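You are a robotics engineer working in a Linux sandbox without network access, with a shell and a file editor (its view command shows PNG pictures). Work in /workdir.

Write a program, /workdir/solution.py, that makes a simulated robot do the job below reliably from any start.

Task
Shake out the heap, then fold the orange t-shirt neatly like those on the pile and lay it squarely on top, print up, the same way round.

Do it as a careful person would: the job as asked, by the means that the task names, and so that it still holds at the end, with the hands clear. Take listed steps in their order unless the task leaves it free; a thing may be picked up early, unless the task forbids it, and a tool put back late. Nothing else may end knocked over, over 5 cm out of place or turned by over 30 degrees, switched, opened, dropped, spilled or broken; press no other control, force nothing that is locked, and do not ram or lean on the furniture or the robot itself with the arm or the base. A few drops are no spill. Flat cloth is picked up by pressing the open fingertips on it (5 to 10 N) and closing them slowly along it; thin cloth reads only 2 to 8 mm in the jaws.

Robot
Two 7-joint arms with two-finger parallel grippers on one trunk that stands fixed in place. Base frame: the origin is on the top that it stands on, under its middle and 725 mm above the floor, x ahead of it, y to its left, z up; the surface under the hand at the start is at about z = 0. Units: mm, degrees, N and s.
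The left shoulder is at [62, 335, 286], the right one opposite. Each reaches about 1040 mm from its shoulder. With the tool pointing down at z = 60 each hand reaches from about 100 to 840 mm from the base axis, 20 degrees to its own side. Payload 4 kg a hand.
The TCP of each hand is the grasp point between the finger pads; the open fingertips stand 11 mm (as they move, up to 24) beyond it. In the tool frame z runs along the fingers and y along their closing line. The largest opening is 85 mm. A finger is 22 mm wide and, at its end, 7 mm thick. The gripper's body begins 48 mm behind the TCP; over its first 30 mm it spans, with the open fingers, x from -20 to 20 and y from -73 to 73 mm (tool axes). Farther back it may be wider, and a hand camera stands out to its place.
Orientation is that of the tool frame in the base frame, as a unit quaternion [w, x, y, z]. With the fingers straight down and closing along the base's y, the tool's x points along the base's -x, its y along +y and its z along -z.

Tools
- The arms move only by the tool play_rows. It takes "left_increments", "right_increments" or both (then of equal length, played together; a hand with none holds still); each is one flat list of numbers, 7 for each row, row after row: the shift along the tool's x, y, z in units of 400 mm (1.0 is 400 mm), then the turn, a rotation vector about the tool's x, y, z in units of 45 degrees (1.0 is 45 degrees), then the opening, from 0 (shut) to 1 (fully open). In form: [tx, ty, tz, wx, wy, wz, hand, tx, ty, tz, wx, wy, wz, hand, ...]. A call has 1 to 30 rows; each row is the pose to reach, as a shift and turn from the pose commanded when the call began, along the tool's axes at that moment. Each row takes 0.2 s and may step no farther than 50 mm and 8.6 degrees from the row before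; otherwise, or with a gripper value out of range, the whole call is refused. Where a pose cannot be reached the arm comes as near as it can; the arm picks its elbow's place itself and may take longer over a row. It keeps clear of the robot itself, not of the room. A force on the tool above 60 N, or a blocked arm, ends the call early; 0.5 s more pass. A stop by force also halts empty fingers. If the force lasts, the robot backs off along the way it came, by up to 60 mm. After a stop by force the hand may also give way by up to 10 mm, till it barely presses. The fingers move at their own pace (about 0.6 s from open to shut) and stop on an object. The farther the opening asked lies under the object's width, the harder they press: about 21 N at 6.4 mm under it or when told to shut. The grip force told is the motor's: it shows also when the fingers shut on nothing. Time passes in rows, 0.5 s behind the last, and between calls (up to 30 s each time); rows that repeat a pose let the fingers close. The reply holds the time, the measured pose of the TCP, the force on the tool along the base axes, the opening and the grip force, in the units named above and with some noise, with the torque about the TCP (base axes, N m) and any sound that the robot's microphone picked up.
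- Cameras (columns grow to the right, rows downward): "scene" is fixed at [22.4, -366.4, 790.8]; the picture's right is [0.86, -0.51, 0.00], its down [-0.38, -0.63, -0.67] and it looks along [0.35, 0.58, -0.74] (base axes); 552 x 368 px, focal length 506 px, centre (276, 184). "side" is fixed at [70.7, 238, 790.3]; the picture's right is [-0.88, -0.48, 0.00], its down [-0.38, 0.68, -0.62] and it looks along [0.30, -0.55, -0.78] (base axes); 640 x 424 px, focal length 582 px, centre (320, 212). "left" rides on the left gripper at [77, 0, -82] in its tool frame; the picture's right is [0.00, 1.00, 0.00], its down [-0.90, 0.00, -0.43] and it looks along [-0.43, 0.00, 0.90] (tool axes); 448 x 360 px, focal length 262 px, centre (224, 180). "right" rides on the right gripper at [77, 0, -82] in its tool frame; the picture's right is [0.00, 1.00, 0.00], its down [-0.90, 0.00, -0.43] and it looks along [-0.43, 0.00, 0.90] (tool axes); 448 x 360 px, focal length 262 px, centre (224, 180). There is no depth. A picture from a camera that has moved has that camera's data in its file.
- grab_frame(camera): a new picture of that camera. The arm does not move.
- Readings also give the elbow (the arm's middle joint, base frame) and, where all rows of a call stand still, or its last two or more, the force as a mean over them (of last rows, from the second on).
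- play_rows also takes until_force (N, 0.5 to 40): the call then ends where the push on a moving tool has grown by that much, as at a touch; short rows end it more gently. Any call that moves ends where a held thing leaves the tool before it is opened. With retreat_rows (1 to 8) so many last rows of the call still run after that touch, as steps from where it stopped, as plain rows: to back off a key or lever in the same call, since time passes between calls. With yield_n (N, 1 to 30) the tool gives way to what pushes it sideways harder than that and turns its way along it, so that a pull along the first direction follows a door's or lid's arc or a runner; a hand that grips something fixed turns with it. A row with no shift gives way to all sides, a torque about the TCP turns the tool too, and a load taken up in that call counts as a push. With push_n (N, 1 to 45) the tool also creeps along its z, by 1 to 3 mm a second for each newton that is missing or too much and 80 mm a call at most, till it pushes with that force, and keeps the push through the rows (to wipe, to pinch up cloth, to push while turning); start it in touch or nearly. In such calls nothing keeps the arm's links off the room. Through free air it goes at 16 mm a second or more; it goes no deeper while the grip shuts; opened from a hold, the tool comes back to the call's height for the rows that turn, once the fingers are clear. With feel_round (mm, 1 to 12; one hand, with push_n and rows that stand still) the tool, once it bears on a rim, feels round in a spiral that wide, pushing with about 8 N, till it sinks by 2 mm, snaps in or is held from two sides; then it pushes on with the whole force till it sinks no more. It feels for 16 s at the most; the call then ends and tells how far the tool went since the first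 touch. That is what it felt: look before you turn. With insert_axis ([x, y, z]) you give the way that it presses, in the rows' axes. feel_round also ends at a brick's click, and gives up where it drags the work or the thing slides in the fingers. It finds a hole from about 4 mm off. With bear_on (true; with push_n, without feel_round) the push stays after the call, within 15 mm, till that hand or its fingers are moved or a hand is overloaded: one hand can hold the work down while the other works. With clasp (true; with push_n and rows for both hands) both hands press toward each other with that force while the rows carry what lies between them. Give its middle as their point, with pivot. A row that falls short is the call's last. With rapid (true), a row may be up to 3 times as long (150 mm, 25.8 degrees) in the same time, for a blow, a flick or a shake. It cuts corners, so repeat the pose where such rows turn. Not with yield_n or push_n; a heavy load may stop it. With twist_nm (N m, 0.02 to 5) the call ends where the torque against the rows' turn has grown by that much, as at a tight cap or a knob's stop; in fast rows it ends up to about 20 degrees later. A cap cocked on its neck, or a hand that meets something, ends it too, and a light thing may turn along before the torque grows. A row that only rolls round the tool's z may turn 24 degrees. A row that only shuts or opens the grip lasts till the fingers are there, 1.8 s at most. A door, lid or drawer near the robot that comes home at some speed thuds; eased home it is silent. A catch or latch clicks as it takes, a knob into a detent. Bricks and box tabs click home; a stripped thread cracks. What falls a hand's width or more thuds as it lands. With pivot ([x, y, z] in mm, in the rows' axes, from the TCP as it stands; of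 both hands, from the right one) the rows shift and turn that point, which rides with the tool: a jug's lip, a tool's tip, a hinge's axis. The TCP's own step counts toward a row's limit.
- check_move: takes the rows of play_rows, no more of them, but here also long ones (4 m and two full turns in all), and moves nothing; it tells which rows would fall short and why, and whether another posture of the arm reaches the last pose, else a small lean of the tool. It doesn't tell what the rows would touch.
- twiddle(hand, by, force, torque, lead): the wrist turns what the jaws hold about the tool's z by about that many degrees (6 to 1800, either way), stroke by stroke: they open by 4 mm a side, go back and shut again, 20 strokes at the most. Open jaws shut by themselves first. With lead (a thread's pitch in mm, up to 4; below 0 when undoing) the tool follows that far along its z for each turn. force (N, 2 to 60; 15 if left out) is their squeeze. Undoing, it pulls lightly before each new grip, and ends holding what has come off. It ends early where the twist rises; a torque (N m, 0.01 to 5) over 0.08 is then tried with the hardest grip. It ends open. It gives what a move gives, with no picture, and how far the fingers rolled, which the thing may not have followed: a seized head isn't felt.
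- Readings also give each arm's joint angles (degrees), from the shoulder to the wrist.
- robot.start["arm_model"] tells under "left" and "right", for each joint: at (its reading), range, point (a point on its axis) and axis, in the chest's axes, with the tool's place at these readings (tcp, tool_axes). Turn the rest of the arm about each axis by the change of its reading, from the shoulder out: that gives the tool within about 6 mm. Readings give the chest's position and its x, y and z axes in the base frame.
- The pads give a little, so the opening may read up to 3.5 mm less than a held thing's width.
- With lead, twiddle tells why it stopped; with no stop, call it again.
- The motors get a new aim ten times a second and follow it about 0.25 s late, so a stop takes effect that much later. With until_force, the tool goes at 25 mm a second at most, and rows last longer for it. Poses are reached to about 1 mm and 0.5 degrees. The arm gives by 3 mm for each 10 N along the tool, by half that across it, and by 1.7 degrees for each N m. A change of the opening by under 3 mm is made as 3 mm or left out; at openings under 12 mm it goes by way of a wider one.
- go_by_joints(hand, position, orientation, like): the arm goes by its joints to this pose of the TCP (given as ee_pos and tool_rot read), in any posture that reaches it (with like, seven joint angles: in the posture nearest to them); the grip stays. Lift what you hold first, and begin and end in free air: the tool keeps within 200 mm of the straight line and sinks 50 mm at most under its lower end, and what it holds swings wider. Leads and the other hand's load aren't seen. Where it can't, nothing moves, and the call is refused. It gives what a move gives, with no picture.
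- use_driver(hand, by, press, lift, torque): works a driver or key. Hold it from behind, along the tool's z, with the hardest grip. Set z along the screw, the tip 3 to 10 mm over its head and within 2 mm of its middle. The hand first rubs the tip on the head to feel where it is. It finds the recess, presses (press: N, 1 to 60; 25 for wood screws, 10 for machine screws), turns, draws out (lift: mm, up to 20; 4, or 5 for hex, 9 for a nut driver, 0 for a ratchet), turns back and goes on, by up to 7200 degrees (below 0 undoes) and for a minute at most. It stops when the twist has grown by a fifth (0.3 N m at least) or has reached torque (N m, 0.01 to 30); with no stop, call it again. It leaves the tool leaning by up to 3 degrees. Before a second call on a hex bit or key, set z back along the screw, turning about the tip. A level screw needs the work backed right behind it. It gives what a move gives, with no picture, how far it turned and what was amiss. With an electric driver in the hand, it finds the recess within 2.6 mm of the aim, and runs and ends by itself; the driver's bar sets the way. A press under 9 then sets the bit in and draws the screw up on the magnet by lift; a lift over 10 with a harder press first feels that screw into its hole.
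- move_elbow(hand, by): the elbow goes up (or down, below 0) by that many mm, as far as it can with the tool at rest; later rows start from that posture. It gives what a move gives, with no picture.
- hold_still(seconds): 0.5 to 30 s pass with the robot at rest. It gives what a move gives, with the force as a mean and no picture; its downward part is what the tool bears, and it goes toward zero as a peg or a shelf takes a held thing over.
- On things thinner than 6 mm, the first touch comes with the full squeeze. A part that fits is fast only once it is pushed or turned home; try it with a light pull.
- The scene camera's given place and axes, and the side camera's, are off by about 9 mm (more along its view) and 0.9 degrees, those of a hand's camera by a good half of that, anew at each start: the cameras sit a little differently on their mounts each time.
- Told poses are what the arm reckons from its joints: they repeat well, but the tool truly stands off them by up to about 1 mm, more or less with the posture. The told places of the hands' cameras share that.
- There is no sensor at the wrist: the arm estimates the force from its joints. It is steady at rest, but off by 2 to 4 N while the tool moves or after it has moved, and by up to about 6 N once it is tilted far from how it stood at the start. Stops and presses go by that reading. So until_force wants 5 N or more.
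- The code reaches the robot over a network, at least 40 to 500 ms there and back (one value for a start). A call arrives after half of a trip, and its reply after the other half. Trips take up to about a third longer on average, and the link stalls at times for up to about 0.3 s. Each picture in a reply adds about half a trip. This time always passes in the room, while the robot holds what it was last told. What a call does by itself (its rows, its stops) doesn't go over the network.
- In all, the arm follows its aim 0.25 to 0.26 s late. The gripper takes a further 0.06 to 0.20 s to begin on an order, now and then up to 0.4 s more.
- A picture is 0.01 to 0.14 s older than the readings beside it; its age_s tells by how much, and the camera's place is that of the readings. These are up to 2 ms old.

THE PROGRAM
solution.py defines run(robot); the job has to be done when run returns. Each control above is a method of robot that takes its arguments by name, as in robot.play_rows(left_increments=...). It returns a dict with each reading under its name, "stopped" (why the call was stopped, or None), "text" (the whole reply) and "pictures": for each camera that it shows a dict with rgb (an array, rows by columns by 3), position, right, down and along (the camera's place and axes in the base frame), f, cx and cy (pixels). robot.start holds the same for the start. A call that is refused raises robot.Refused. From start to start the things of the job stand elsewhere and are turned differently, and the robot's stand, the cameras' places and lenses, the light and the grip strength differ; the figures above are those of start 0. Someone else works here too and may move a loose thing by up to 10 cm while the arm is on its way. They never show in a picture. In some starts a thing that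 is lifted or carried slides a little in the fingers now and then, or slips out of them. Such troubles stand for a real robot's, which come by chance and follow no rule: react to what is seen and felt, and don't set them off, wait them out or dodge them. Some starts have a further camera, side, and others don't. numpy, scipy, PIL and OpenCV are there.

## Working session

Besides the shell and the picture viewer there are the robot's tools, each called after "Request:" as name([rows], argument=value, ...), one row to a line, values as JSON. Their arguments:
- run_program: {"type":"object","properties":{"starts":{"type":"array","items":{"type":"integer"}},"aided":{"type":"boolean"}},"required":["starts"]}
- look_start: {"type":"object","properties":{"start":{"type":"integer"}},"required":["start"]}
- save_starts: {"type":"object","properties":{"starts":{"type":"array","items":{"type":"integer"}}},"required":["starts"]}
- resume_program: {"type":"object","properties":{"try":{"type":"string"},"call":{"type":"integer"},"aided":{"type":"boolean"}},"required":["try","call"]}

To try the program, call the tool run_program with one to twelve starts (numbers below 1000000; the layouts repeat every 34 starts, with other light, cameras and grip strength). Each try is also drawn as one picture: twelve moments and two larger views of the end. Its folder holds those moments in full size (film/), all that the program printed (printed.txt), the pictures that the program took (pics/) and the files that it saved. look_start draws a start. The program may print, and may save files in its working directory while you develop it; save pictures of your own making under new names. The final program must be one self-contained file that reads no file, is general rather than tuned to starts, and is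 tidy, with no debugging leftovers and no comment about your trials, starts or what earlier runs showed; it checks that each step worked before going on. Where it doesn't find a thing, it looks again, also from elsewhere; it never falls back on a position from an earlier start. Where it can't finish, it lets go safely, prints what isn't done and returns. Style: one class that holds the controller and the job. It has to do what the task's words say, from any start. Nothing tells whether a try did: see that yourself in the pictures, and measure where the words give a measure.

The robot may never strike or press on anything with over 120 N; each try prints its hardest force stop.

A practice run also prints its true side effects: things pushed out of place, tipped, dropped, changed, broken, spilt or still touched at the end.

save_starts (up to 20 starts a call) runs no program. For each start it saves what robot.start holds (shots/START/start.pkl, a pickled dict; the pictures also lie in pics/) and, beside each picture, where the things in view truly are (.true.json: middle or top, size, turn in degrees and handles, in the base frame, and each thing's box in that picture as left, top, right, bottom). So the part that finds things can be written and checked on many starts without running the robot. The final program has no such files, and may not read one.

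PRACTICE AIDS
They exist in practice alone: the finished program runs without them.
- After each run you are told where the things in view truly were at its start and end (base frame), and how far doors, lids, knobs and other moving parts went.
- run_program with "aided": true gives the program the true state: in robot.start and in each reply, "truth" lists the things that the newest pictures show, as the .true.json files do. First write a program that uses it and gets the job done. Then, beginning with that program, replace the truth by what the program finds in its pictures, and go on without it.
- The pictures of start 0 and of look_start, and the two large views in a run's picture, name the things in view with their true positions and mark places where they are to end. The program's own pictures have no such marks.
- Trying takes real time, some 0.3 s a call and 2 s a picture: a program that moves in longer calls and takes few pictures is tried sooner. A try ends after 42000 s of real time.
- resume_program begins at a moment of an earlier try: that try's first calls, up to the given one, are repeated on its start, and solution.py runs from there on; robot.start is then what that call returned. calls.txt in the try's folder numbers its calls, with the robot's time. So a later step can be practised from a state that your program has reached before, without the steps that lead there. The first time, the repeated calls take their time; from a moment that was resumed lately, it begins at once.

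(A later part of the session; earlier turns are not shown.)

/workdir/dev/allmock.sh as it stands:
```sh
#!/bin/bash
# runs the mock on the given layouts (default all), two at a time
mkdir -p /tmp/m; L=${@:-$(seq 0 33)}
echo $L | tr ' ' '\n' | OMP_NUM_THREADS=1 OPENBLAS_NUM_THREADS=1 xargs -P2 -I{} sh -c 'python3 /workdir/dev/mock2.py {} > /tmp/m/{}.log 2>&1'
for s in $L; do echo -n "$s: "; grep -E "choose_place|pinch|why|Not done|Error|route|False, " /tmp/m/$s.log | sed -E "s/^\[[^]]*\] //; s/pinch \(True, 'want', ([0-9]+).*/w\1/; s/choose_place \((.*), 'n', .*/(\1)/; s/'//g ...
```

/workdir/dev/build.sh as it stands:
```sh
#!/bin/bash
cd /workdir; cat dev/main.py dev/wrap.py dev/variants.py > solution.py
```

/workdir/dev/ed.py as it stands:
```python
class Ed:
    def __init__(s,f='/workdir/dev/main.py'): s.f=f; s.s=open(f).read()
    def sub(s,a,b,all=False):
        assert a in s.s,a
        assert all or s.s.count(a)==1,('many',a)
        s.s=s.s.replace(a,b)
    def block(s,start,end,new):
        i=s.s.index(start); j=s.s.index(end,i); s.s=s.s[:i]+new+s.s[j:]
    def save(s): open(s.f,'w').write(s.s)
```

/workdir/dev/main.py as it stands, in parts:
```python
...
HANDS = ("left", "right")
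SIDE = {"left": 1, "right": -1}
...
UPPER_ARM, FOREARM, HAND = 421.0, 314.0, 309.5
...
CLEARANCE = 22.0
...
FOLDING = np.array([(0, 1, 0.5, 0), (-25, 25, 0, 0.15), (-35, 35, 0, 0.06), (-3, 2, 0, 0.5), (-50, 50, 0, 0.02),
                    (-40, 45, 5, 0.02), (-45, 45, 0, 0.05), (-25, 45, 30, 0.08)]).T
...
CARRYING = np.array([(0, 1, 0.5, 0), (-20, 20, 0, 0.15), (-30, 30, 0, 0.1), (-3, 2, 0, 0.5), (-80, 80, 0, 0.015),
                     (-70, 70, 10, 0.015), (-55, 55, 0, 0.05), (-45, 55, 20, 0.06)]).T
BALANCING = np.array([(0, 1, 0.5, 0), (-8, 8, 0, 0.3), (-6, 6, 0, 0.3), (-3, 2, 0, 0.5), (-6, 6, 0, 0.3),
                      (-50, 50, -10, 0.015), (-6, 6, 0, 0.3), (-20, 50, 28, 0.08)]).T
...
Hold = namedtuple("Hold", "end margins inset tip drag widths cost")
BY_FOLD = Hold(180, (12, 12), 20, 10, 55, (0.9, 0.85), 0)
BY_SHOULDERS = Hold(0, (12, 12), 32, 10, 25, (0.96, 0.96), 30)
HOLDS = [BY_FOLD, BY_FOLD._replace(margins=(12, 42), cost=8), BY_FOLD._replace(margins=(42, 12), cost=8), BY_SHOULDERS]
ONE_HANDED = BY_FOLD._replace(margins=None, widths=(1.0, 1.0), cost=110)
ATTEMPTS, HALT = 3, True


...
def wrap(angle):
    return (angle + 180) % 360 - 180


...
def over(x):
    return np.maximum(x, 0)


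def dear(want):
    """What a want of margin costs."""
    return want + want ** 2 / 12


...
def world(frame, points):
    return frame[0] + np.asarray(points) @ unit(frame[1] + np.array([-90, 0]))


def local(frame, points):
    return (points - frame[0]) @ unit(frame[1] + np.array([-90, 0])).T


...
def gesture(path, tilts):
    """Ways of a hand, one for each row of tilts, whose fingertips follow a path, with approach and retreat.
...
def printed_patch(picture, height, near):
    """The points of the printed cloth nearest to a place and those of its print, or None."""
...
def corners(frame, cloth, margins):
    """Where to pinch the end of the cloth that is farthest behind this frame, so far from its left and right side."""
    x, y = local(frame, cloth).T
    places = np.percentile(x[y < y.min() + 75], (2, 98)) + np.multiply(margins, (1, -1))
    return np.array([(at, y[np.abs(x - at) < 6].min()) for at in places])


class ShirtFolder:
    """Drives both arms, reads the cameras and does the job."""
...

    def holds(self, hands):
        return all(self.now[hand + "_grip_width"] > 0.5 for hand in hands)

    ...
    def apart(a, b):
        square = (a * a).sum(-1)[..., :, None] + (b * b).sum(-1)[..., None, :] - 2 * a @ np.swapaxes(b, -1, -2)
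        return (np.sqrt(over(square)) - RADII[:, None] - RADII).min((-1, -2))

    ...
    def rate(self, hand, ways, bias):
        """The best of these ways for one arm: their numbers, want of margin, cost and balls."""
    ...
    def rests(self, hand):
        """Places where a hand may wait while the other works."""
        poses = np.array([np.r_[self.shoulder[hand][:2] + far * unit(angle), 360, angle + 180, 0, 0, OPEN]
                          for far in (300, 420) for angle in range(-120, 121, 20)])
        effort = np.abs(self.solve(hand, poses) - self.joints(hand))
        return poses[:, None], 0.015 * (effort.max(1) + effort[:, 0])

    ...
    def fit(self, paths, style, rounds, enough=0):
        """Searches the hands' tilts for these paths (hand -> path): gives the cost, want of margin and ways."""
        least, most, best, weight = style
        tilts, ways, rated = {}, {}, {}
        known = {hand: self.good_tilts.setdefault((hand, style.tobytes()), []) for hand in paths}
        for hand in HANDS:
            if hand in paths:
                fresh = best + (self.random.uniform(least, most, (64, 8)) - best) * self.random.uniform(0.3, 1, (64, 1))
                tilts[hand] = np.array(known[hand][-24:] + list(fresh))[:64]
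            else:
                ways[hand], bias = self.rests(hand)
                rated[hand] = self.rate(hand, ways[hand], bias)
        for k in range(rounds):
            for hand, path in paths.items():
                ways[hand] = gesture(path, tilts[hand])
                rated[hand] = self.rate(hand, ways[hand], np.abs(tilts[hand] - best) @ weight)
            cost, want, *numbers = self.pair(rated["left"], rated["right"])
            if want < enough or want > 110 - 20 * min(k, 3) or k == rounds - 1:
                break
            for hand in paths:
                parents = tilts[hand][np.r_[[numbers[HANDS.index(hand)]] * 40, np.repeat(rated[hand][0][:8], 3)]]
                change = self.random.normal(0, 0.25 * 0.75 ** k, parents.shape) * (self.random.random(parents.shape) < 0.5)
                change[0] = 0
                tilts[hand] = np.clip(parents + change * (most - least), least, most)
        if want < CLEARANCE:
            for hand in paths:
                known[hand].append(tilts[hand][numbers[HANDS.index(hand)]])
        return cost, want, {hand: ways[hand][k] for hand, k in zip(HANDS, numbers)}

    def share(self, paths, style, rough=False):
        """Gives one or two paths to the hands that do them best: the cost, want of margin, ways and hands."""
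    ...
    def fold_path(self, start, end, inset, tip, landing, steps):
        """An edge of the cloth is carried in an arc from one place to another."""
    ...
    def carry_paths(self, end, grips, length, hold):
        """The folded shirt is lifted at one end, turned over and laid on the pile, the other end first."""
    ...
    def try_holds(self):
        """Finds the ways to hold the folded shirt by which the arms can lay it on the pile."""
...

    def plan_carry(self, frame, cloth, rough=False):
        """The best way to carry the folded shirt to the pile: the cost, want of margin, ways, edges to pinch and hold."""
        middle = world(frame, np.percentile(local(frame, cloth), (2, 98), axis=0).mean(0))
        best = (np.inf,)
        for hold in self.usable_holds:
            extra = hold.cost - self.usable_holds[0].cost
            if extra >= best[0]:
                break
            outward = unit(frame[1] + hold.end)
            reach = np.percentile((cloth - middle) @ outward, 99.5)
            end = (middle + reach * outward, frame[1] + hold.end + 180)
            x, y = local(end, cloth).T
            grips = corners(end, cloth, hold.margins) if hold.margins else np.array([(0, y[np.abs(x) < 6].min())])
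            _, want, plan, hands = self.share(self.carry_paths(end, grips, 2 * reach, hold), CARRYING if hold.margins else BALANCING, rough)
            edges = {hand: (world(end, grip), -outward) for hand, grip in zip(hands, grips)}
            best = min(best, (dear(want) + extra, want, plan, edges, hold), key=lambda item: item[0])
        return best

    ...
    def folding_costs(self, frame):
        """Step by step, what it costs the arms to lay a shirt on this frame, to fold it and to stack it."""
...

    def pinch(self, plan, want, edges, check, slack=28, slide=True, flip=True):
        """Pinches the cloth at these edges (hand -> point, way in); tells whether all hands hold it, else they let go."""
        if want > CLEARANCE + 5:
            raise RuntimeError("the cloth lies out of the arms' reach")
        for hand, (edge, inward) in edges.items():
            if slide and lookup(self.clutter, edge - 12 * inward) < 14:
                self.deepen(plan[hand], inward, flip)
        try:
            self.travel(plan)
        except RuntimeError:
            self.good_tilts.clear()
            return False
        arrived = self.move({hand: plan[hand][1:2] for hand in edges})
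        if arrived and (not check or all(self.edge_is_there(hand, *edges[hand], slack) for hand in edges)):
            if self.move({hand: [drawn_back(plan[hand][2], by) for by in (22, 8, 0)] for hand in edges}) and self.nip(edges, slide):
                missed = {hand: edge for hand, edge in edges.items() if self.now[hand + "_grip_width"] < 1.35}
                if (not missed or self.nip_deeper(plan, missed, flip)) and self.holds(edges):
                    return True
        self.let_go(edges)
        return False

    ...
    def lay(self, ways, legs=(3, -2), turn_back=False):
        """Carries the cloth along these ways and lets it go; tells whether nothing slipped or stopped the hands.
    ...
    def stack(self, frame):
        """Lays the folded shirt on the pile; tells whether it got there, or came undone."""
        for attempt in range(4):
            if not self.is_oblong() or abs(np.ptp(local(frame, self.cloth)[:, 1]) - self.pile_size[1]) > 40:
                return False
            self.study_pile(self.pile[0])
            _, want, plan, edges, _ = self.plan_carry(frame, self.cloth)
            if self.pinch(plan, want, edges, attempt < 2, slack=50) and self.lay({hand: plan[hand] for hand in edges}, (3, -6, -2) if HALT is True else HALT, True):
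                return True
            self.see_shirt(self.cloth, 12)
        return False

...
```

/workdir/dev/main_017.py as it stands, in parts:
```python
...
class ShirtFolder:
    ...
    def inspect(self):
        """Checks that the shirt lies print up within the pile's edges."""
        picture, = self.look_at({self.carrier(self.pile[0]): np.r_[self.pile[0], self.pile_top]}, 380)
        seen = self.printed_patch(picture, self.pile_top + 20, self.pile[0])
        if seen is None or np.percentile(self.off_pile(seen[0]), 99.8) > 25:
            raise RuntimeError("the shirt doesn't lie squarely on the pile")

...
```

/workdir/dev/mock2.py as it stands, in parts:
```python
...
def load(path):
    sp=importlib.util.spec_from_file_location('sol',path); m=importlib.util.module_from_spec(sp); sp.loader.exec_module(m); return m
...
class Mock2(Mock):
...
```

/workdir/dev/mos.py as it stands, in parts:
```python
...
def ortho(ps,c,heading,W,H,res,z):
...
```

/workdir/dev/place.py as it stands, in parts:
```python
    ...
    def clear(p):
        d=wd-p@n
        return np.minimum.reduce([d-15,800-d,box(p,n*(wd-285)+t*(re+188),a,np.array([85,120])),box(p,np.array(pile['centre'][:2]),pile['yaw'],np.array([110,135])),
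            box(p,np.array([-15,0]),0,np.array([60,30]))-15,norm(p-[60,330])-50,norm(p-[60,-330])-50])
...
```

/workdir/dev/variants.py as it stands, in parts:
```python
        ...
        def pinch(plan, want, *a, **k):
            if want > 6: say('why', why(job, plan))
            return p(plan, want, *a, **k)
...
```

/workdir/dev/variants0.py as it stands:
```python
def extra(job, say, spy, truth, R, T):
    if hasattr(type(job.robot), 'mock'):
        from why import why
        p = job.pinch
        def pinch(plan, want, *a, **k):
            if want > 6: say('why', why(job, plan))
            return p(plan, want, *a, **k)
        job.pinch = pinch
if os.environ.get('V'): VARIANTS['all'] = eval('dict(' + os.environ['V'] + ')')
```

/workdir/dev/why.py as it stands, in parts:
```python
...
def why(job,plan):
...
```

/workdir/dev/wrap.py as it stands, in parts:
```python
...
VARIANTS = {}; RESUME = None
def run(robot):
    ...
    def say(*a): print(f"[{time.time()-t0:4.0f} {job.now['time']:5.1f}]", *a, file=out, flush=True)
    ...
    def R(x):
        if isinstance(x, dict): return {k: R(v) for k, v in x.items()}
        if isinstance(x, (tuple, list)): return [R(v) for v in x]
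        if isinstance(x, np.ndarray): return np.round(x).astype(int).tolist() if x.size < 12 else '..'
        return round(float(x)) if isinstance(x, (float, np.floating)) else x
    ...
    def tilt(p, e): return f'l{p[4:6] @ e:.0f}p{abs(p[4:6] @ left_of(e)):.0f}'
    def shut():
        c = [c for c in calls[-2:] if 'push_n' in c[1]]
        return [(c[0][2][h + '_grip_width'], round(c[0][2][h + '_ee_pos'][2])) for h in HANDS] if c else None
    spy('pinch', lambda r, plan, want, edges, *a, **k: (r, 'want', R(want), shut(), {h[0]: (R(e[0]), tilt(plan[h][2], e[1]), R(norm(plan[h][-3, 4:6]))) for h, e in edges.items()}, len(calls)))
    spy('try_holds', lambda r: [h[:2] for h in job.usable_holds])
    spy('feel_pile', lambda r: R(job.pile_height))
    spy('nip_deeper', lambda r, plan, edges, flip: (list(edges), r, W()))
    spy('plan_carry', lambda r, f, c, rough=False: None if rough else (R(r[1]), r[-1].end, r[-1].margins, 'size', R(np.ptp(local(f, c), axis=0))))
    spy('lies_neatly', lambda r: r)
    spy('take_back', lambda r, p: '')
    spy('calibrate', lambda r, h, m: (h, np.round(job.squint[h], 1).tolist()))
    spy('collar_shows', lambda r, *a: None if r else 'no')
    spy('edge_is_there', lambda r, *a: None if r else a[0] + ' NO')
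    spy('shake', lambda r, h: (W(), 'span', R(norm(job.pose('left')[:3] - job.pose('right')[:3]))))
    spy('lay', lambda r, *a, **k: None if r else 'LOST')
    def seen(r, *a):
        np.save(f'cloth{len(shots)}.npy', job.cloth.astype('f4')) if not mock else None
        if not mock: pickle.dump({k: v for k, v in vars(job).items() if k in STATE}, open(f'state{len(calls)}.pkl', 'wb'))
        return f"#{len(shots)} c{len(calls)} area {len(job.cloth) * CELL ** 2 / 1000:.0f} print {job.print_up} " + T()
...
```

View /tmp/b.jpg

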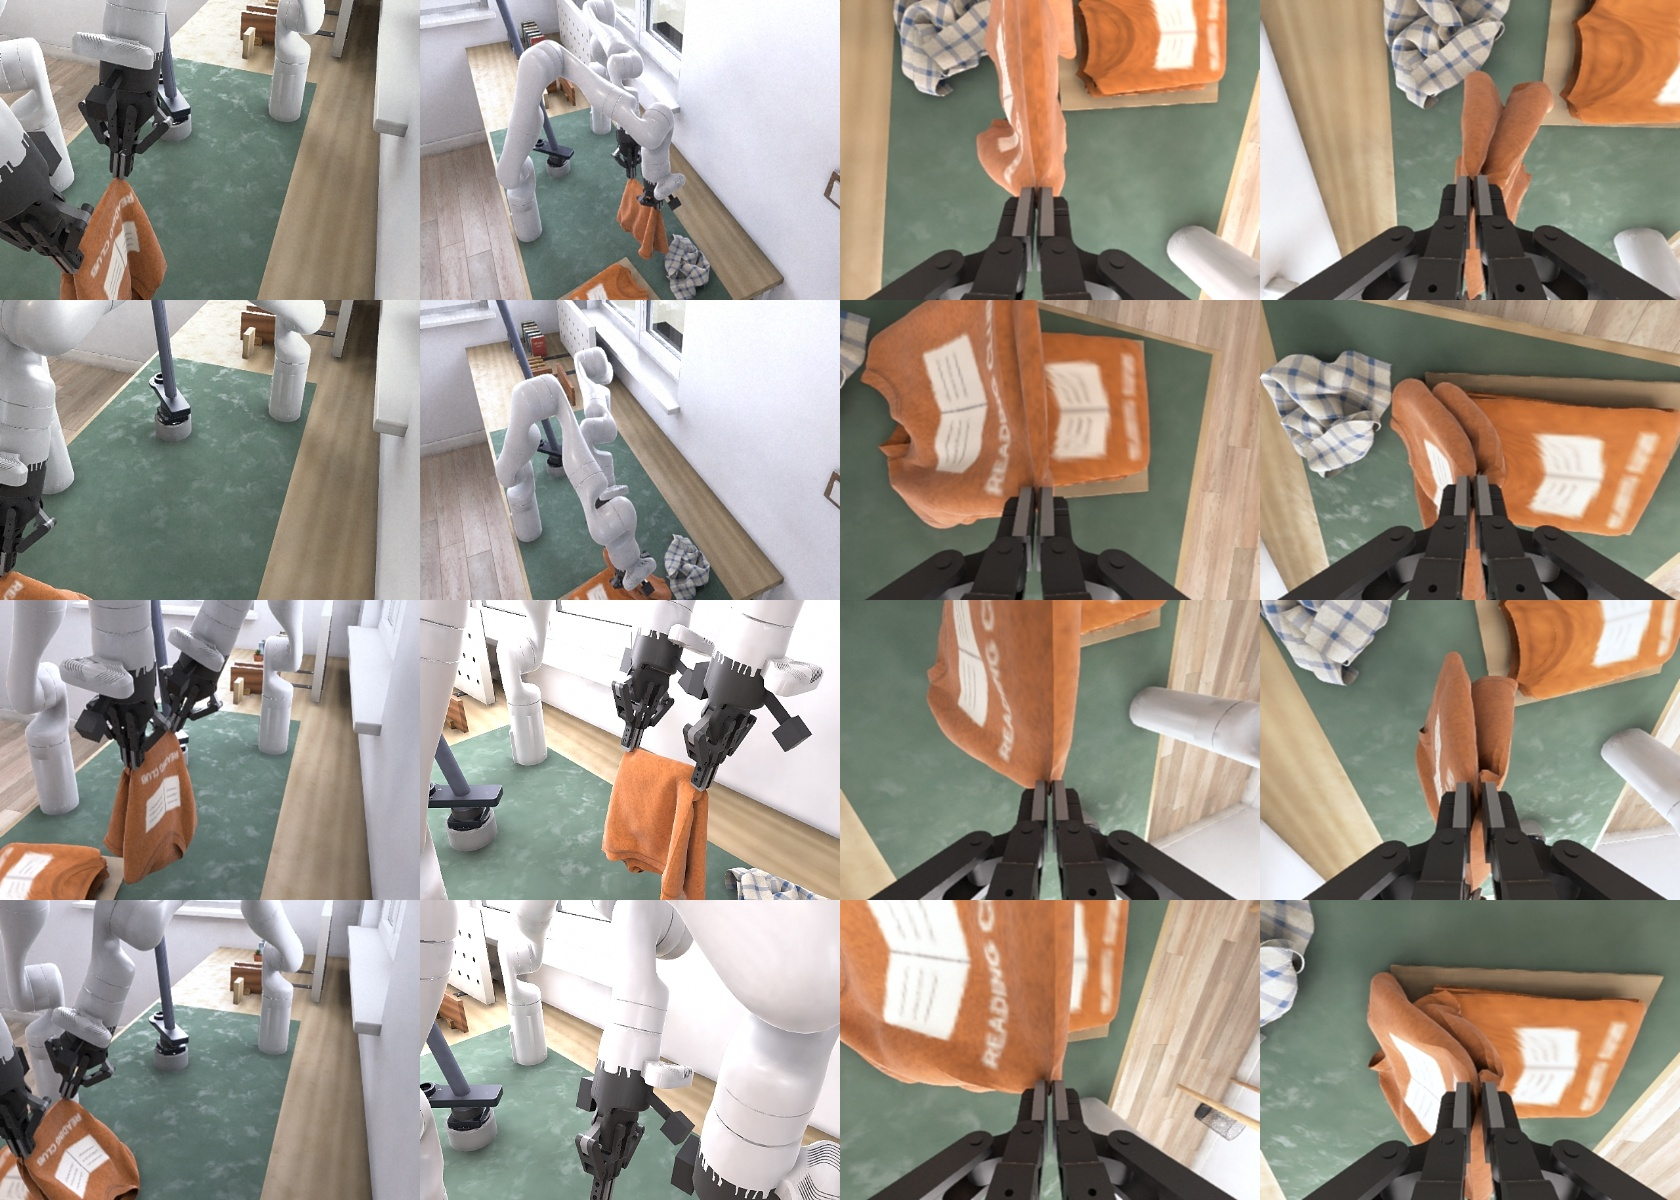

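```bash
cd /workdir; head -14 runs/021_start239/log.txt | cut -c1-160 | grep -v swing; cat > dev/replay.py <<'E'
import sys,pickle; sys.path.insert(0,'/workdir/dev')
from mock2 import *
import main as M
from main import *
from why import why
def job(batch,st,n):
    j=M.ShirtFolder(Mock2(st)); vars(j).update(pickle.load(open(f'/workdir/runs/{batch}_start{st}/state{n}.pkl','rb')))
    for hand in HANDS:
        if local(j.wall, j.shoulder[hand][:2])[1] > -UPPER_ARM + 100: j.arm[hand]["range"][0, 0] = -SIDE[hand] * j.wall[1]
    return j
E
python3 - <<'E'
import sys; sys.path.insert(0,'/workdir/dev')
from replay import *
j=job('021',239,71); print(j.wall,j.sill)
frame=(np.array([506.,147]),217.)
y=local(frame,j.cloth)[:,1]
for m in (8,0):
  starts=corners(frame,j.cloth,m); print(starts)
  ends = np.c_[starts[:, 0] - starts[:, 0].mean(), [y.max() - 26] * 2]
  paths=[j.fold_path(a,b,28,6,20,6) for a,b in zip(world(frame,starts),world(frame,ends))]
  for k in range(3):
    c,w,plan,h=j.share(paths,FOLDING); print(round(w),h,why(j,plan))
print([round(c) for c in (j.try_holds() or j.folding_costs(frame))])
E
```

```text
[   0   0.0] 239 {'FILM': 1, 'POST': 1, 'HOLDS': Hold(end=180, margins=(12, 12), inset=20, tip=10, drag=55, widths=(0.9, 0.85), cost=0), 'ATTEMPTS': 1}
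[  80  22.2] study_pile ([[145, -537], 357], [186, 225], 50, 'T', ([151.0, -534.0, 37.0], -4.0))
[ 123  35.2] play ["stopped in row 20 (right hand): the force on the tool changed by as much as was asked; the commanded pose now lies on the row's line, as far
[ 129  36.5] feel_pile 49
[ 149  42.1] study_pile ([[145, -535], 357], [188, 226], 49, 'T', ([151.0, -534.0, 37.0], -4.0))
(array([689.38922044, -73.65441999]), np.float64(-0.03870074470235955)) 5.6720829592347854
[[-77.89873158   6.68618167]
 [ 66.71402451  -3.14531787]]
34 ('right', 'left') apart@0.0=-12
1 ('right', 'left') apart@2.0=21
0 ('right', 'left') 
[[-85.89873158   5.70207923]
 [ 74.71402451  -2.16121543]]
0 ('right', 'left') 
0 ('right', 'left') 
0 ('right', 'left') 
[12, 0, 0, 0, 13]
```

```bash
cd /workdir; cat > /tmp/t.py <<'E'
import sys,time; sys.path.insert(0,'/workdir/dev')
from replay import *
j=job('021',239,71)
frame=(np.array([506.,147]),217.)
y=local(frame,j.cloth)[:,1]
starts=corners(frame,j.cloth,8)
ends = np.c_[starts[:, 0] - starts[:, 0].mean(), [y.max() - 26] * 2]
paths=[j.fold_path(a,b,28,6,20,6) for a,b in zip(world(frame,starts),world(frame,ends))]
out=[]; t=time.time()
for k in range(30):
    j.good_tilts.clear(); c,w,plan=j.fit(dict(zip(('right','left'),paths)),FOLDING,8); out.append(round(w))
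    if w<10 or k<4: print(round(w),[np.round(v[-1]).tolist() for v in j.good_tilts.values() if v],[np.round(plan[h][2,3:6]).tolist() for h in HANDS],why(j,plan))
print(out,time.time()-t)
E
python3 /tmp/t.py
```

```text
38 [] [[121.0, -1.0, 14.0], [-54.0, -3.0, 17.0]] apart@0.0=-16
56 [] [[121.0, 2.0, 8.0], [-45.0, 1.0, 10.0]] apart@3.5=-34
40 [] [[135.0, -1.0, 12.0], [-51.0, -3.0, 14.0]] apart@8.0=-18
54 [] [[125.0, 2.0, 7.0], [120.0, -3.0, 14.0]] apart@0.0=-32
[38, 56, 40, 54, 57, 36, 51, 52, 52, 38, 51, 49, 50, 63, 48, 51, 41, 45, 40, 52, 50, 46, 38, 35, 58, 35, 54, 46, 54, 47] 15.553843975067139
```

```bash
cd /workdir; python3 - <<'E'
import sys; sys.path.insert(0,'dev')
from ed import Ed
e=Ed()
e.sub('''            clash = over(CLEARANCE - self.apart(left[3][i], right[3][j]).min(-1))
            cost = alone[i, j] + dear(clash)
            k = cost.argmin()
            want = max(left[1][i[k]], right[1][j[k]], clash[k])
''','''            clash = over(CLEARANCE - self.apart(left[3][i], right[3][j]))
            cost = alone[i, j] + dear(0.7 * clash.max(-1) + 0.6 * clash.mean(-1))
            k = cost.argmin()
            want = max(left[1][i[k]], right[1][j[k]], clash[k].max())
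''')
e.sub('''                fresh = best + (self.random.uniform(least, most, (64, 8)) - best) * self.random.uniform(0.3, 1, (64, 1))
''','''                fresh = self.random.uniform(least, most, (64, 8))
                fresh[::2, 4::2] = fresh[::2, 2:3]
                fresh = np.clip(best + (fresh - best) * self.random.uniform(0.3, 1, (64, 1)), least, most)
''')
e.sub('''                change[0] = 0
''','''                change[::3, 4::2] = change[::3, 2:3]
                change[0] = 0
''')
e.save()
E
python3 /tmp/t.py
```

```text
55 [] [[132.0, 4.0, 8.0], [121.0, -4.0, 16.0]] apart@0.0=-33
55 [] [[136.0, 2.0, 7.0], [-54.0, -2.0, 13.0]] apart@7.5=-33
51 [] [[123.0, 2.0, 7.0], [-58.0, -1.0, 9.0]] apart@2.0=-29
43 [] [[126.0, -0.0, 13.0], [-63.0, -3.0, 15.0]] apart@2.5=-21
[55, 55, 51, 43, 53, 58, 51, 77, 57, 47, 56, 48, 52, 46, 41, 45, 55, 51, 43, 40, 51, 51, 42, 52, 36, 64, 54, 39, 54, 54] 15.221410036087036
```

```bash
cd /workdir; cat > /tmp/t2.py <<'E'
exec(open('/tmp/t.py').read().split('out=[]')[0])
print(paths[0][0],paths[1][0])
for hand,path in zip(('right','left'),paths):
    for half in (0,1):
        T=np.array([[half,0,p,0,p,5,p,l] for p in range(-35,36,7) for l in (-20,5,30)],float)
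        ways=gesture(path,T); b,w,c,_=j.rate(hand,ways,np.zeros(len(T))); W=np.zeros(len(T)); W[b]=w
        print(hand,half,W.reshape(-1,3).min(1).round(), why(j,{hand:ways[16],**{h:j.rests(h)[0][0].repeat(ways.shape[1],0) for h in HANDS if h!=hand}}))
for k in range(3):
    c,w,plan,h=j.share(paths,FOLDING); print(round(w),h,[np.round(plan[h][2,3:6]).tolist() for h in HANDS],[(k[0],np.round(v[-1]).tolist()) for k,v in j.good_tilts.items() if v])
E
python3 /tmp/t2.py
```

```text
[ 542.69988384   77.21867957   11.71774004 -143.78640643    0.
   38.            6.        ] [ 463.52268584  198.62674071   11.71774004 -143.76787898    0.
   38.            6.        ]
right 0 [18.  9.  4.  2.  0.  9. 18. 30. 42. 63. 86.] r:sill1@0/11=13 r:joint3@8/11=-17 r:wrist0@8/11=16 l:mast4@0/11=-20
right 1 [18.  9.  4.  3. 17. 31. 45. 52. 52. 63. 86.] r:sill7@2/11=-9 r:joint3@8/11=-17 r:wrist0@8/11=16 l:mast4@0/11=-20
left 0 [53. 63. 58. 51. 37. 38. 39. 42. 44. 45. 47.] l:foot4@8/11=4 l:joint6@8/11=-120
left 1 [53. 63. 22.  7.  0.  0.  0.  0.  3. 18. 31.] 
26 ('right', 'left') [[124.0, -10.0, 23.0], [116.0, -3.0, 11.0]] []
44 ('right', 'left') [[134.0, 2.0, 7.0], [124.0, -4.0, 12.0]] []
39 ('right', 'left') [[128.0, -0.0, 12.0], [-54.0, -4.0, 14.0]] []
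```

```bash
cd /workdir; cat > /tmp/t3.py <<'E'
exec(open('/tmp/t.py').read().split('out=[]')[0])
import inspect,textwrap
src=textwrap.dedent(inspect.getsource(ShirtFolder.fit))
def test(name,subs,rounds,n=14):
    s=src
    for a,b in subs: assert a in s; s=s.replace(a,b)
    g=dict(vars(M)); exec(s,g); out=[]; t=time.time()
    for k in range(n):
        j.good_tilts.clear(); c,w,plan=g['fit'](j,dict(zip(('right','left'),paths)),FOLDING,rounds,2); out.append(round(w))
        if w<5 and name=='b': print([(k[0],np.round(v[-1]).tolist()) for k,v in j.good_tilts.items() if v])
    print(name,out,round(time.time()-t),flush=True)
E=("want > 110 - 20 * min(k, 3)","want > 110 - 80 * k / rounds")
test('a',[E],8)
test('b',[E,("0.75 ** k","0.1 ** (k / rounds)")],20)
test('c',[E,("0.25 * 0.75 ** k","0.4 * 0.1 ** (k / rounds)"),("< 0.5)","< 0.35)")],20)
test('d',[E,("0.25 * 0.75 ** k","self.random.uniform(0.03, 0.5, (64, 1))"),("< 0.5)","< 0.3)")],20)
E
OMP_NUM_THREADS=1 python3 /tmp/t3.py
```

```text
a [51, 2, 0, 0, 56, 55, 62, 52, 54, 50, 45, 0, 51, 0] 6
[('right', [1.0, -25.0, -9.0, 2.0, 15.0, -4.0, 34.0, 3.0]), ('left', [1.0, -15.0, -31.0, -3.0, -7.0, -27.0, 4.0, 21.0])]
[('right', [1.0, -1.0, -15.0, 0.0, 4.0, -30.0, 21.0, -2.0]), ('left', [0.0, -5.0, -27.0, -0.0, -8.0, -16.0, 17.0, -16.0])]
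[('right', [1.0, -20.0, -11.0, -0.0, 50.0, -8.0, 31.0, -21.0]), ('left', [1.0, -25.0, -25.0, 2.0, -24.0, -12.0, 9.0, 4.0])]
[('right', [1.0, -16.0, -13.0, 2.0, -13.0, -24.0, 24.0, -11.0]), ('left', [0.0, 5.0, -19.0, 2.0, -9.0, -5.0, 3.0, -25.0])]
[('right', [1.0, -3.0, -22.0, 0.0, 19.0, -37.0, 7.0, -4.0]), ('left', [0.0, -16.0, -26.0, -2.0, -1.0, -14.0, -2.0, -17.0])]
[('right', [1.0, -8.0, -16.0, 1.0, 4.0, -3.0, 5.0, -19.0]), ('left', [0.0, -24.0, -19.0, -1.0, -3.0, -11.0, 3.0, -10.0])]
[('right', [1.0, -14.0, -19.0, -1.0, 0.0, -22.0, 29.0, -25.0]), ('left', [0.0, -15.0, -22.0, 1.0, -16.0, -24.0, -7.0, -25.0])]
b [43, 40, 1, 0, 2, 64, 43, 2, 0, 0, 45, 47, 40, 0] 12
c [47, 0, 50, 50, 52, 49, 61, 1, 0, 40, 0, 54, 0, 42] 15
d [39, 27, 41, 35, 28, 0, 36, 0, 24, 40, 6, 0, 30, 32] 19
```

```bash
cd /workdir; python3 - <<'E'
import sys,glob,os,cv2,numpy as np
sys.path.insert(0,'dev')
from mos import load,ortho
ims=[]
for s in (157,159):
    d=f'runs/016_start{s}'; fs=[f for f in sorted(glob.glob(d+'/pics/*_left.png')+glob.glob(d+'/pics/*_right.png'))][2:10]
    ims.append(ortho([load(f) for f in fs],(200,-300),0,1100,1000,2.0,10)); print(open(d+'/log.txt').read()[:900])
cv2.imwrite('/tmp/a.jpg',np.hstack(ims)[...,::-1])
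E
RES=1.25 N=7 python3 dev/ends.py /tmp/b.jpg 020 234 019:173 019:176 019:183; python3 -c "
import cv2,numpy as np
a,b=cv2.imread('/tmp/a.jpg'),cv2.imread('/tmp/b.jpg'); b=cv2.resize(b,(int(b.shape[1]*a.shape[0]/b.shape[0]),a.shape[0])); cv2.imwrite('/tmp/a.jpg',np.hstack([a,b]))"
```

```text
[   0   0.0] 157 None
[   0   0.0] route (['r', 'l', 'lr'], 22)
[  22   8.3] swing ('left', True, 2)
[  35  13.1] swing ('right', True, 5)
[  64  22.3] swing ('left', True, 8)
[  68  23.9] swing ('right', True, 2)
[  82  30.2] swing ('left', True, 6)
[  94  35.1] swing ('right', True, 7)
[  96  35.9] swing ('left', True, 6)
[  98  36.8] swing ('right', True, 7)
[ 108  39.9] swing ('left', True, 6)
[ 111  40.9] swing ('right', True, 5)
[ 125  45.1] swing ('left', True, 6)
[ 132  46.7] study_pile ([[-92, -649], 17], [186, 229], 45, 'T', False)
[ 145  50.8] swing ('left', True, 6)
[ 150  52.1] swing ('right', True, 5)
[ 164  56.8] play ["stopped in row 15 (right hand): the force on the tool changed by as much as was asked; the commanded pose now lies on the row's line, as far along as "]
[ 168  58.0] feel_pile (49, 0)
[ 168  58.0] survey ('wall', 495, 0)
[ 461  58.0] choose_place ([154, -13
[   0   0.0] 159 None
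[  42  14.8] swing ('left', True, 3)
[  47  16.7] swing ('right', True, 1)
[  75  27.5] swing ('left', True, 21)
[  78  29.0] swing ('right', True, 2)
[ 104  38.7] swing ('left', True, 1)
[ 109  40.7] swing ('right', True, 1)
[ 133  47.9] swing ('right', True, 4)
[ 144  50.4] study_pile ([[-71, -531], 360], [188, 220], 48, 'T', False)
[ 149  52.7] swing ('left', True, 3)
[ 158  55.9] swing ('right', True, 7)
[ 162  57.0] swing ('right', True, 7)
[ 190  65.1] play ["stopped in row 19 (right hand): the force on the tool changed by as much as was asked; the commanded pose now lies on the row's line, as far along as "]
[ 197  66.7] feel_pile (44, 0)
[ 197  66.7] survey ('wall', 436, 0)
[ 607  66.7] choose_place ([135, -134], 609, 'room', -22, [20, 42, 0, 8, 175], 'n', 0)
[ 690  99.0] swing ('left', True, 1)
[ 712 106.3] swing ('right', True, 4)
[ 723 108.0] see_shirt #1
```

View /tmp/a.jpg

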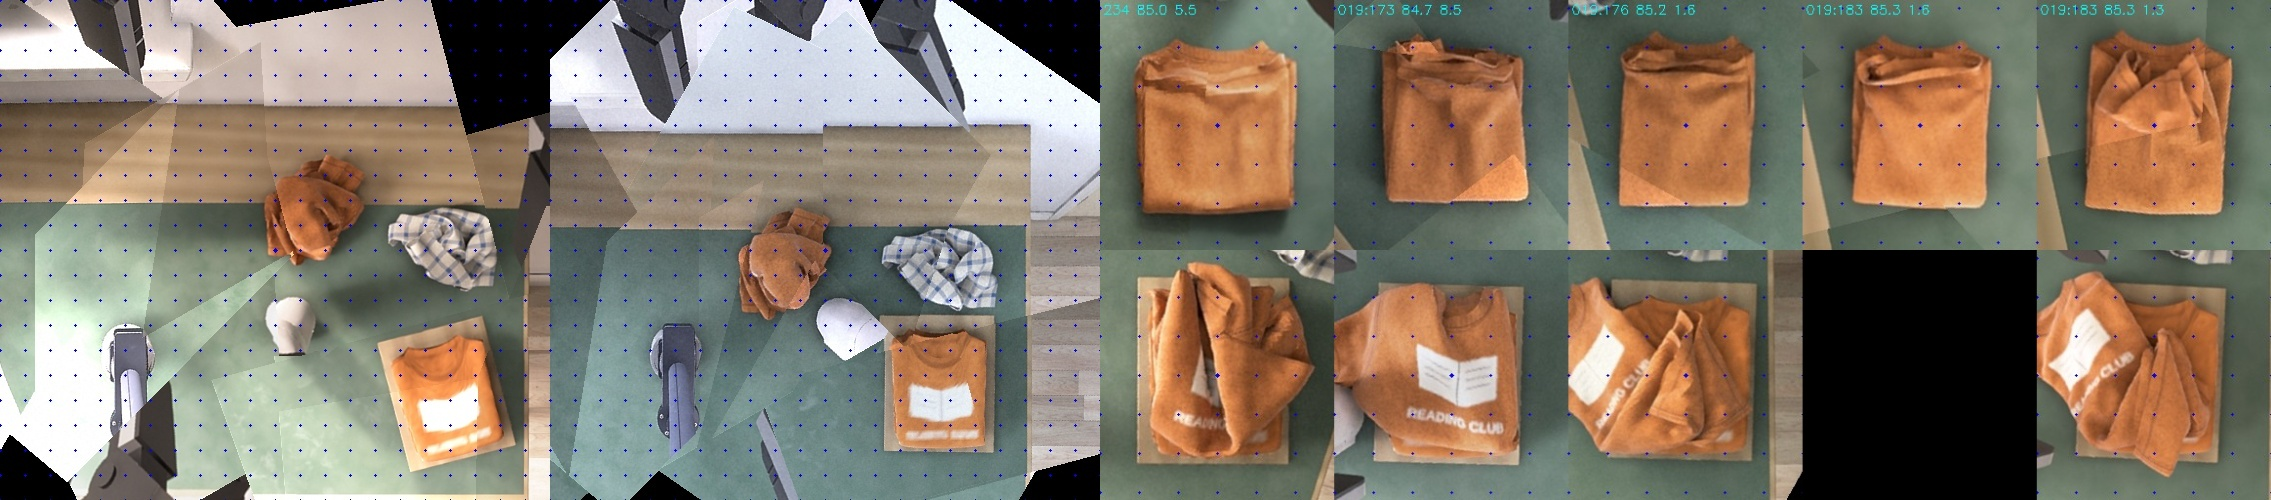

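```bash
cd /workdir; python3 - <<'E'
import sys; sys.path.insert(0,'dev')
from ed import Ed
e=Ed()
e.sub("want > 110 - 20 * min(k, 3)","want > 110 - 80 * k / rounds")
e.sub('''    def pinch(self, plan, want, edges, check, slack=28, slide=True, flip=True):
        """Pinches the cloth at these edges (hand -> point, way in); tells whether all hands hold it, else they let go."""
        if want > CLEARANCE + 5:
            raise RuntimeError("the cloth lies out of the arms' reach")
''','''    def pinch(self, plan, want, edges, check, slack=28, slide=True, flip=True, thickness=0.5):
        """Pinches the cloth at these edges (hand -> point, way in); tells whether all hands hold it, else they let go."""
        if want > CLEARANCE + 5:
            self.good_tilts.clear()
            return False
''')
e.sub("and self.holds(edges):\n                    return True","and self.holds(edges, thickness):\n                    return True")
e.sub('''    def holds(self, hands):
        return all(self.now[hand + "_grip_width"] > 0.5 for hand in hands)''','''    def holds(self, hands, thickness=0.5):
        return all(self.now[hand + "_grip_width"] > thickness for hand in hands)''')
e.sub("BY_FOLD = Hold(180, (12, 12), 20, 10, 55, (0.9, 0.85), 0)","BY_FOLD = Hold(180, (38, 38), 36, 8, 50, (0.93, 0.9), 0)")
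e.sub("HOLDS = [BY_FOLD, BY_FOLD._replace(margins=(12, 42), cost=8), BY_FOLD._replace(margins=(42, 12), cost=8), BY_SHOULDERS]",
      "HOLDS = [BY_FOLD, BY_FOLD._replace(margins=(24, 24), cost=10), BY_FOLD._replace(margins=(12, 12), cost=20), BY_SHOULDERS]")
e.sub("ATTEMPTS, HALT = 3, True","ATTEMPTS, HALT = 3, True\nALL_LAYERS = 4.6")
e.sub('''            if self.pinch(plan, want, edges, attempt < 2, slack=50) and self.lay({hand: plan[hand] for hand in edges}, (3, -6, -2) if HALT is True else HALT, True):
                return True
''','''            held = self.pinch(plan, want, edges, attempt < 2, slack=50, thickness=ALL_LAYERS - 0.4 * attempt ** 2)
            if held and self.lay({hand: plan[hand] for hand in edges}, (3, -6, -2) if HALT is True else HALT, turn_back=True):
                return True
''')
e.sub("_, want, plan, edges, _ = self.plan_carry(frame, self.cloth)","_, want, plan, edges, _ = self.plan_carry(frame, self.cloth, deeper=4 * attempt)")
e.sub("def plan_carry(self, frame, cloth, rough=False):","def plan_carry(self, frame, cloth, rough=False, deeper=0):")
e.sub('''            _, want, plan, hands = self.share(self.carry_paths(end, grips, 2 * reach, hold), CARRYING if hold.margins else BALANCING, rough)
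''','''            paths = self.carry_paths(end, grips, 2 * reach, hold._replace(inset=hold.inset + deeper))
            _, want, plan, hands = self.share(paths, CARRYING if hold.margins else BALANCING, rough)
''')
e.save()
e=Ed('/workdir/dev/wrap.py'); e.sub("lambda r, f, c, rough=False: None","lambda r, f, c, rough=False, **k: None"); e.save()
E
cp dev/variants0.py dev/variants.py; cat >> dev/variants.py <<'E'
def V(m, **k):
    hold = {a: k.pop(a) for a in list(k) if a in Hold._fields}
    k['HOLDS'] = [BY_FOLD._replace(margins=(m, m), **hold), BY_FOLD._replace(margins=(12, 12), cost=25, **hold)]; k['ATTEMPTS'] = 1
    return k
extra0 = extra
def extra(job, say, spy, truth, R, T):
    extra0(job, say, spy, truth, R, T)
    def study(r):
        say('T', T())
    pic = job.picture
    def picture(hand):
        p = pic(hand); job.last = p; return p
    job.picture = picture
    neat = job.lies_neatly
    def after():
        r = neat(); seen = printed_patch(job.last, job.pile_height + 15, job.pile[0])
        if not hasattr(type(job.robot), 'mock'): pickle.dump((job.last, job.pile, truth), open('end0.pkl', 'wb'))
        say('shot', seen and (R(local(job.pile, seen[0]).min(0)), R(local(job.pile, seen[0]).max(0)), R(local(job.pile, seen[1]).mean(0))))
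        return r
    job.lies_neatly = after
VARIANTS.update({284: V(40), 288: V(40), 290: V(40, inset=42, tip=4), 300: V(40, HALT=(3, -2)), 285: V(40), 303: V(48), 292: V(26), 296: V(26, inset=42, tip=4), 302: V(26), 273: V(26), 305: V(12, inset=40), 298: V(12, inset=40, tip=4)})
E
dev/build.sh; cp dev/main.py dev/main_022.py; timeout 300 dev/allmock.sh 284 303 285 273 | cut -c1-300; grep -h "plan_carry\|try_holds" /tmp/m/{284,303,285,273}.log
```

```text
284: ([310,-90],268,room,60,[0,0,0,0,0]) ([400,-45],150,room,57,[0,0]) w0 R[l,r,l],29 w0 w0 w0 R[r,l,r],18 w0 R[l,l,r],29 pinch (False,want,0,None,{r: ([366,-25],l-8p20,20),l: ([257,-22],l-8p0,37)},0) R[l,r,l],22 Not done: the shirt isnt neatly on the pile,because the shirt isnt to be seen [  38 281
303: ([280,-15],167,room,45,[1,0,0,0,0]) ([400,-45],165,room,57,[1,0]) w0 w0 w0 w0 w0 pinch (False,want,0,None,{r: ([337,-74],l-8p1,20),l: ([358,14],l-8p25,35)},0) Not done: the shirt isnt neatly on the pile,because the shirt isnt to be seen [  36 279.1]
285: ([370,-45],598,room,75,[2,0,0,1,2]) ([400,-45],135,room,105,[0,0]) w0 R[l,r,lr],17 w0 w0 w0 why apart@0.0=8 w14 pinch (False,want,3,None,{r: ([453,-14],l-8p30,20),l: ([360,40],l-8p1,43)},0) Not done: the shirt isnt neatly on the pile,because the shirt isnt to be seen [  41 292.0]
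273: ([332,-48],600,room,55,[6,0,0,0,1]) ([400,-45],150,room,75,[1,2]) w0 w0 w0 w0 R[r,l,r,l],18 w0 pinch (False,want,6,None,{r: ([428,-20],l-8p14,20),l: ([308,45],l-8p0,51)},0) Not done: the shirt isnt neatly on the pile,because the shirt isnt to be seen [  96 283.1]
[   2  40.0] try_holds [(180, (40, 40)), (180, (12, 12)), (180, None)]
[  29 153.3] plan_carry (0, 180, (40, 40), 'size', [181, 228])
[  37 251.4] plan_carry (0, 180, (40, 40), 'size', [198, 234])
[   4  47.6] try_holds [(180, (48, 48)), (180, (12, 12)), (180, None)]
[  26 157.5] plan_carry (0, 180, (48, 48), 'size', [181, 229])
[  35 244.7] plan_carry (0, 180, (48, 48), 'size', [196, 237])
[   3  41.7] try_holds [(180, (40, 40)), (180, (12, 12)), (180, None)]
[  25 157.9] plan_carry (5, 180, (40, 40), 'size', [181, 228])
[  41 264.4] plan_carry (3, 180, (40, 40), 'size', [198, 235])
[   5  45.7] try_holds [(180, (26, 26)), (180, (12, 12)), (180, None)]
[  85 151.5] plan_carry (4, 180, (26, 26), 'size', [180, 229])
[  95 257.7] plan_carry (6, 180, (26, 26), 'size', [198, 236])
```

```bash
cd /workdir; grep -n "grip_width" dev/mock.py | cut -c1-220; sed -i 's/np.abs(tilts\[hand\] - best) @ weight)/(np.abs(tilts[hand] - best) + (tilts[hand] - best) ** 2 \/ 40) @ weight)/' dev/main.py; grep -n "@ weight" dev/main.py; python3 - <<'E'
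import re
s=open('/workdir/dev/mock.py').read(); s2=re.sub(r"(_grip_width'\]=max\(s\.w\[h\],)[\d.]+",r"\g<1>6",s); print(s!=s2); open('/workdir/dev/mock.py','w').write(s2)
E
dev/build.sh; timeout 300 dev/allmock.sh 284 303 285 292 | cut -c1-200; for s in 284 303 285 292; do grep -h "pinch" /tmp/m/$s.log | tail -n 1; done
```

```text
15:            r[h+'_ee_pos']=np.round(p,1).tolist(); r[h+'_tool_rot']=[x[3],*x[:3]]; r[h+'_joint angles']=s.q[h].tolist(); r[h+'_grip_width']=round(max(4,s.w[h]),1); r[h+'_elbow']=P[3].tolist()
471:                rated[hand] = self.rate(hand, ways[hand], (np.abs(tilts[hand] - best) + (tilts[hand] - best) ** 2 / 40) @ weight)
False
284: ([295,-30],163,room,47,[1,0,0,0,1]) ([400,-45],150,room,57,[0,0]) w0 R[l,r,lr],20 w0 w0 w0 w0 pinch (False,want,4,None,{r: ([346,-100],l-8p10,20),l: ([376,0],l-8p28,37)},0) Not done: the shirt is
303: ([280,-15],167,room,45,[0,0,0,0,0]) ([400,-45],165,room,57,[0,0]) w1 R[l,r,l],29 w0 w0 w0 w0 pinch (False,want,0,None,{r: ([338,-74],l-8p8,21),l: ([358,15],l-8p18,20)},0) Not done: the shirt isnt
285: ([327,-45],629,room,73,[0,0,2,12,1]) ([400,-45],150,room,113,[0,0]) w0 R[l,r,l],29 w0 w0 w0 w0 pinch (False,want,0,None,{r: ([381,20],l-8p27,20),l: ([273,23],l-8p4,39)},0) Not done: the shirt isn
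292: ([265,0],171,room,30,[0,0,0,0,0]) ([400,-15],240,room,50,[0,2]) w0 w0 w0 w0 w0 pinch (False,want,5,None,{r: ([323,-78],l-8p7,21),l: ([345,54],l-8p18,27)},0) Not done: the shirt isnt neatly on the
[  43 259.8] pinch (False, 'want', 4, None, {'r': ([346, -100], 'l-8p10', 20), 'l': ([376, 0], 'l-8p28', 37)}, 0)
[  35 272.7] pinch (False, 'want', 0, None, {'r': ([338, -74], 'l-8p8', 21), 'l': ([358, 15], 'l-8p18', 20)}, 0)
[  54 269.3] pinch (False, 'want', 0, None, {'r': ([381, 20], 'l-8p27', 20), 'l': ([273, 23], 'l-8p4', 39)}, 0)
[  43 266.8] pinch (False, 'want', 5, None, {'r': ([323, -78], 'l-8p7', 21), 'l': ([345, 54], 'l-8p18', 27)}, 0)
```

```bash
cd /workdir; sed -i "s/round(max(4,s.w\[h\]),1)/round(max(6,s.w[h]),1)/" dev/mock.py; timeout 200 dev/allmock.sh 303 292 | cut -c1-200; tail -n 3 /tmp/m/303.log; cp dev/main.py dev/main_022.py
```

```text
303: ([280,-15],167,room,45,[0,0,0,0,0]) ([400,-45],165,room,57,[0,0]) w1 R[l,r,l],29 w0 w0 w0 w0 w0 [  37 292.1]
292: ([265,0],171,room,30,[0,0,0,0,0]) ([400,-15],240,room,50,[0,2]) w0 w0 w0 w0 w0 w5 [  43 281.9]
[  36 292.1] lies_neatly True
[  37 292.1] shot ([-87, -106], [88, 107], [0, -23])
[  37 292.1] end  None
```

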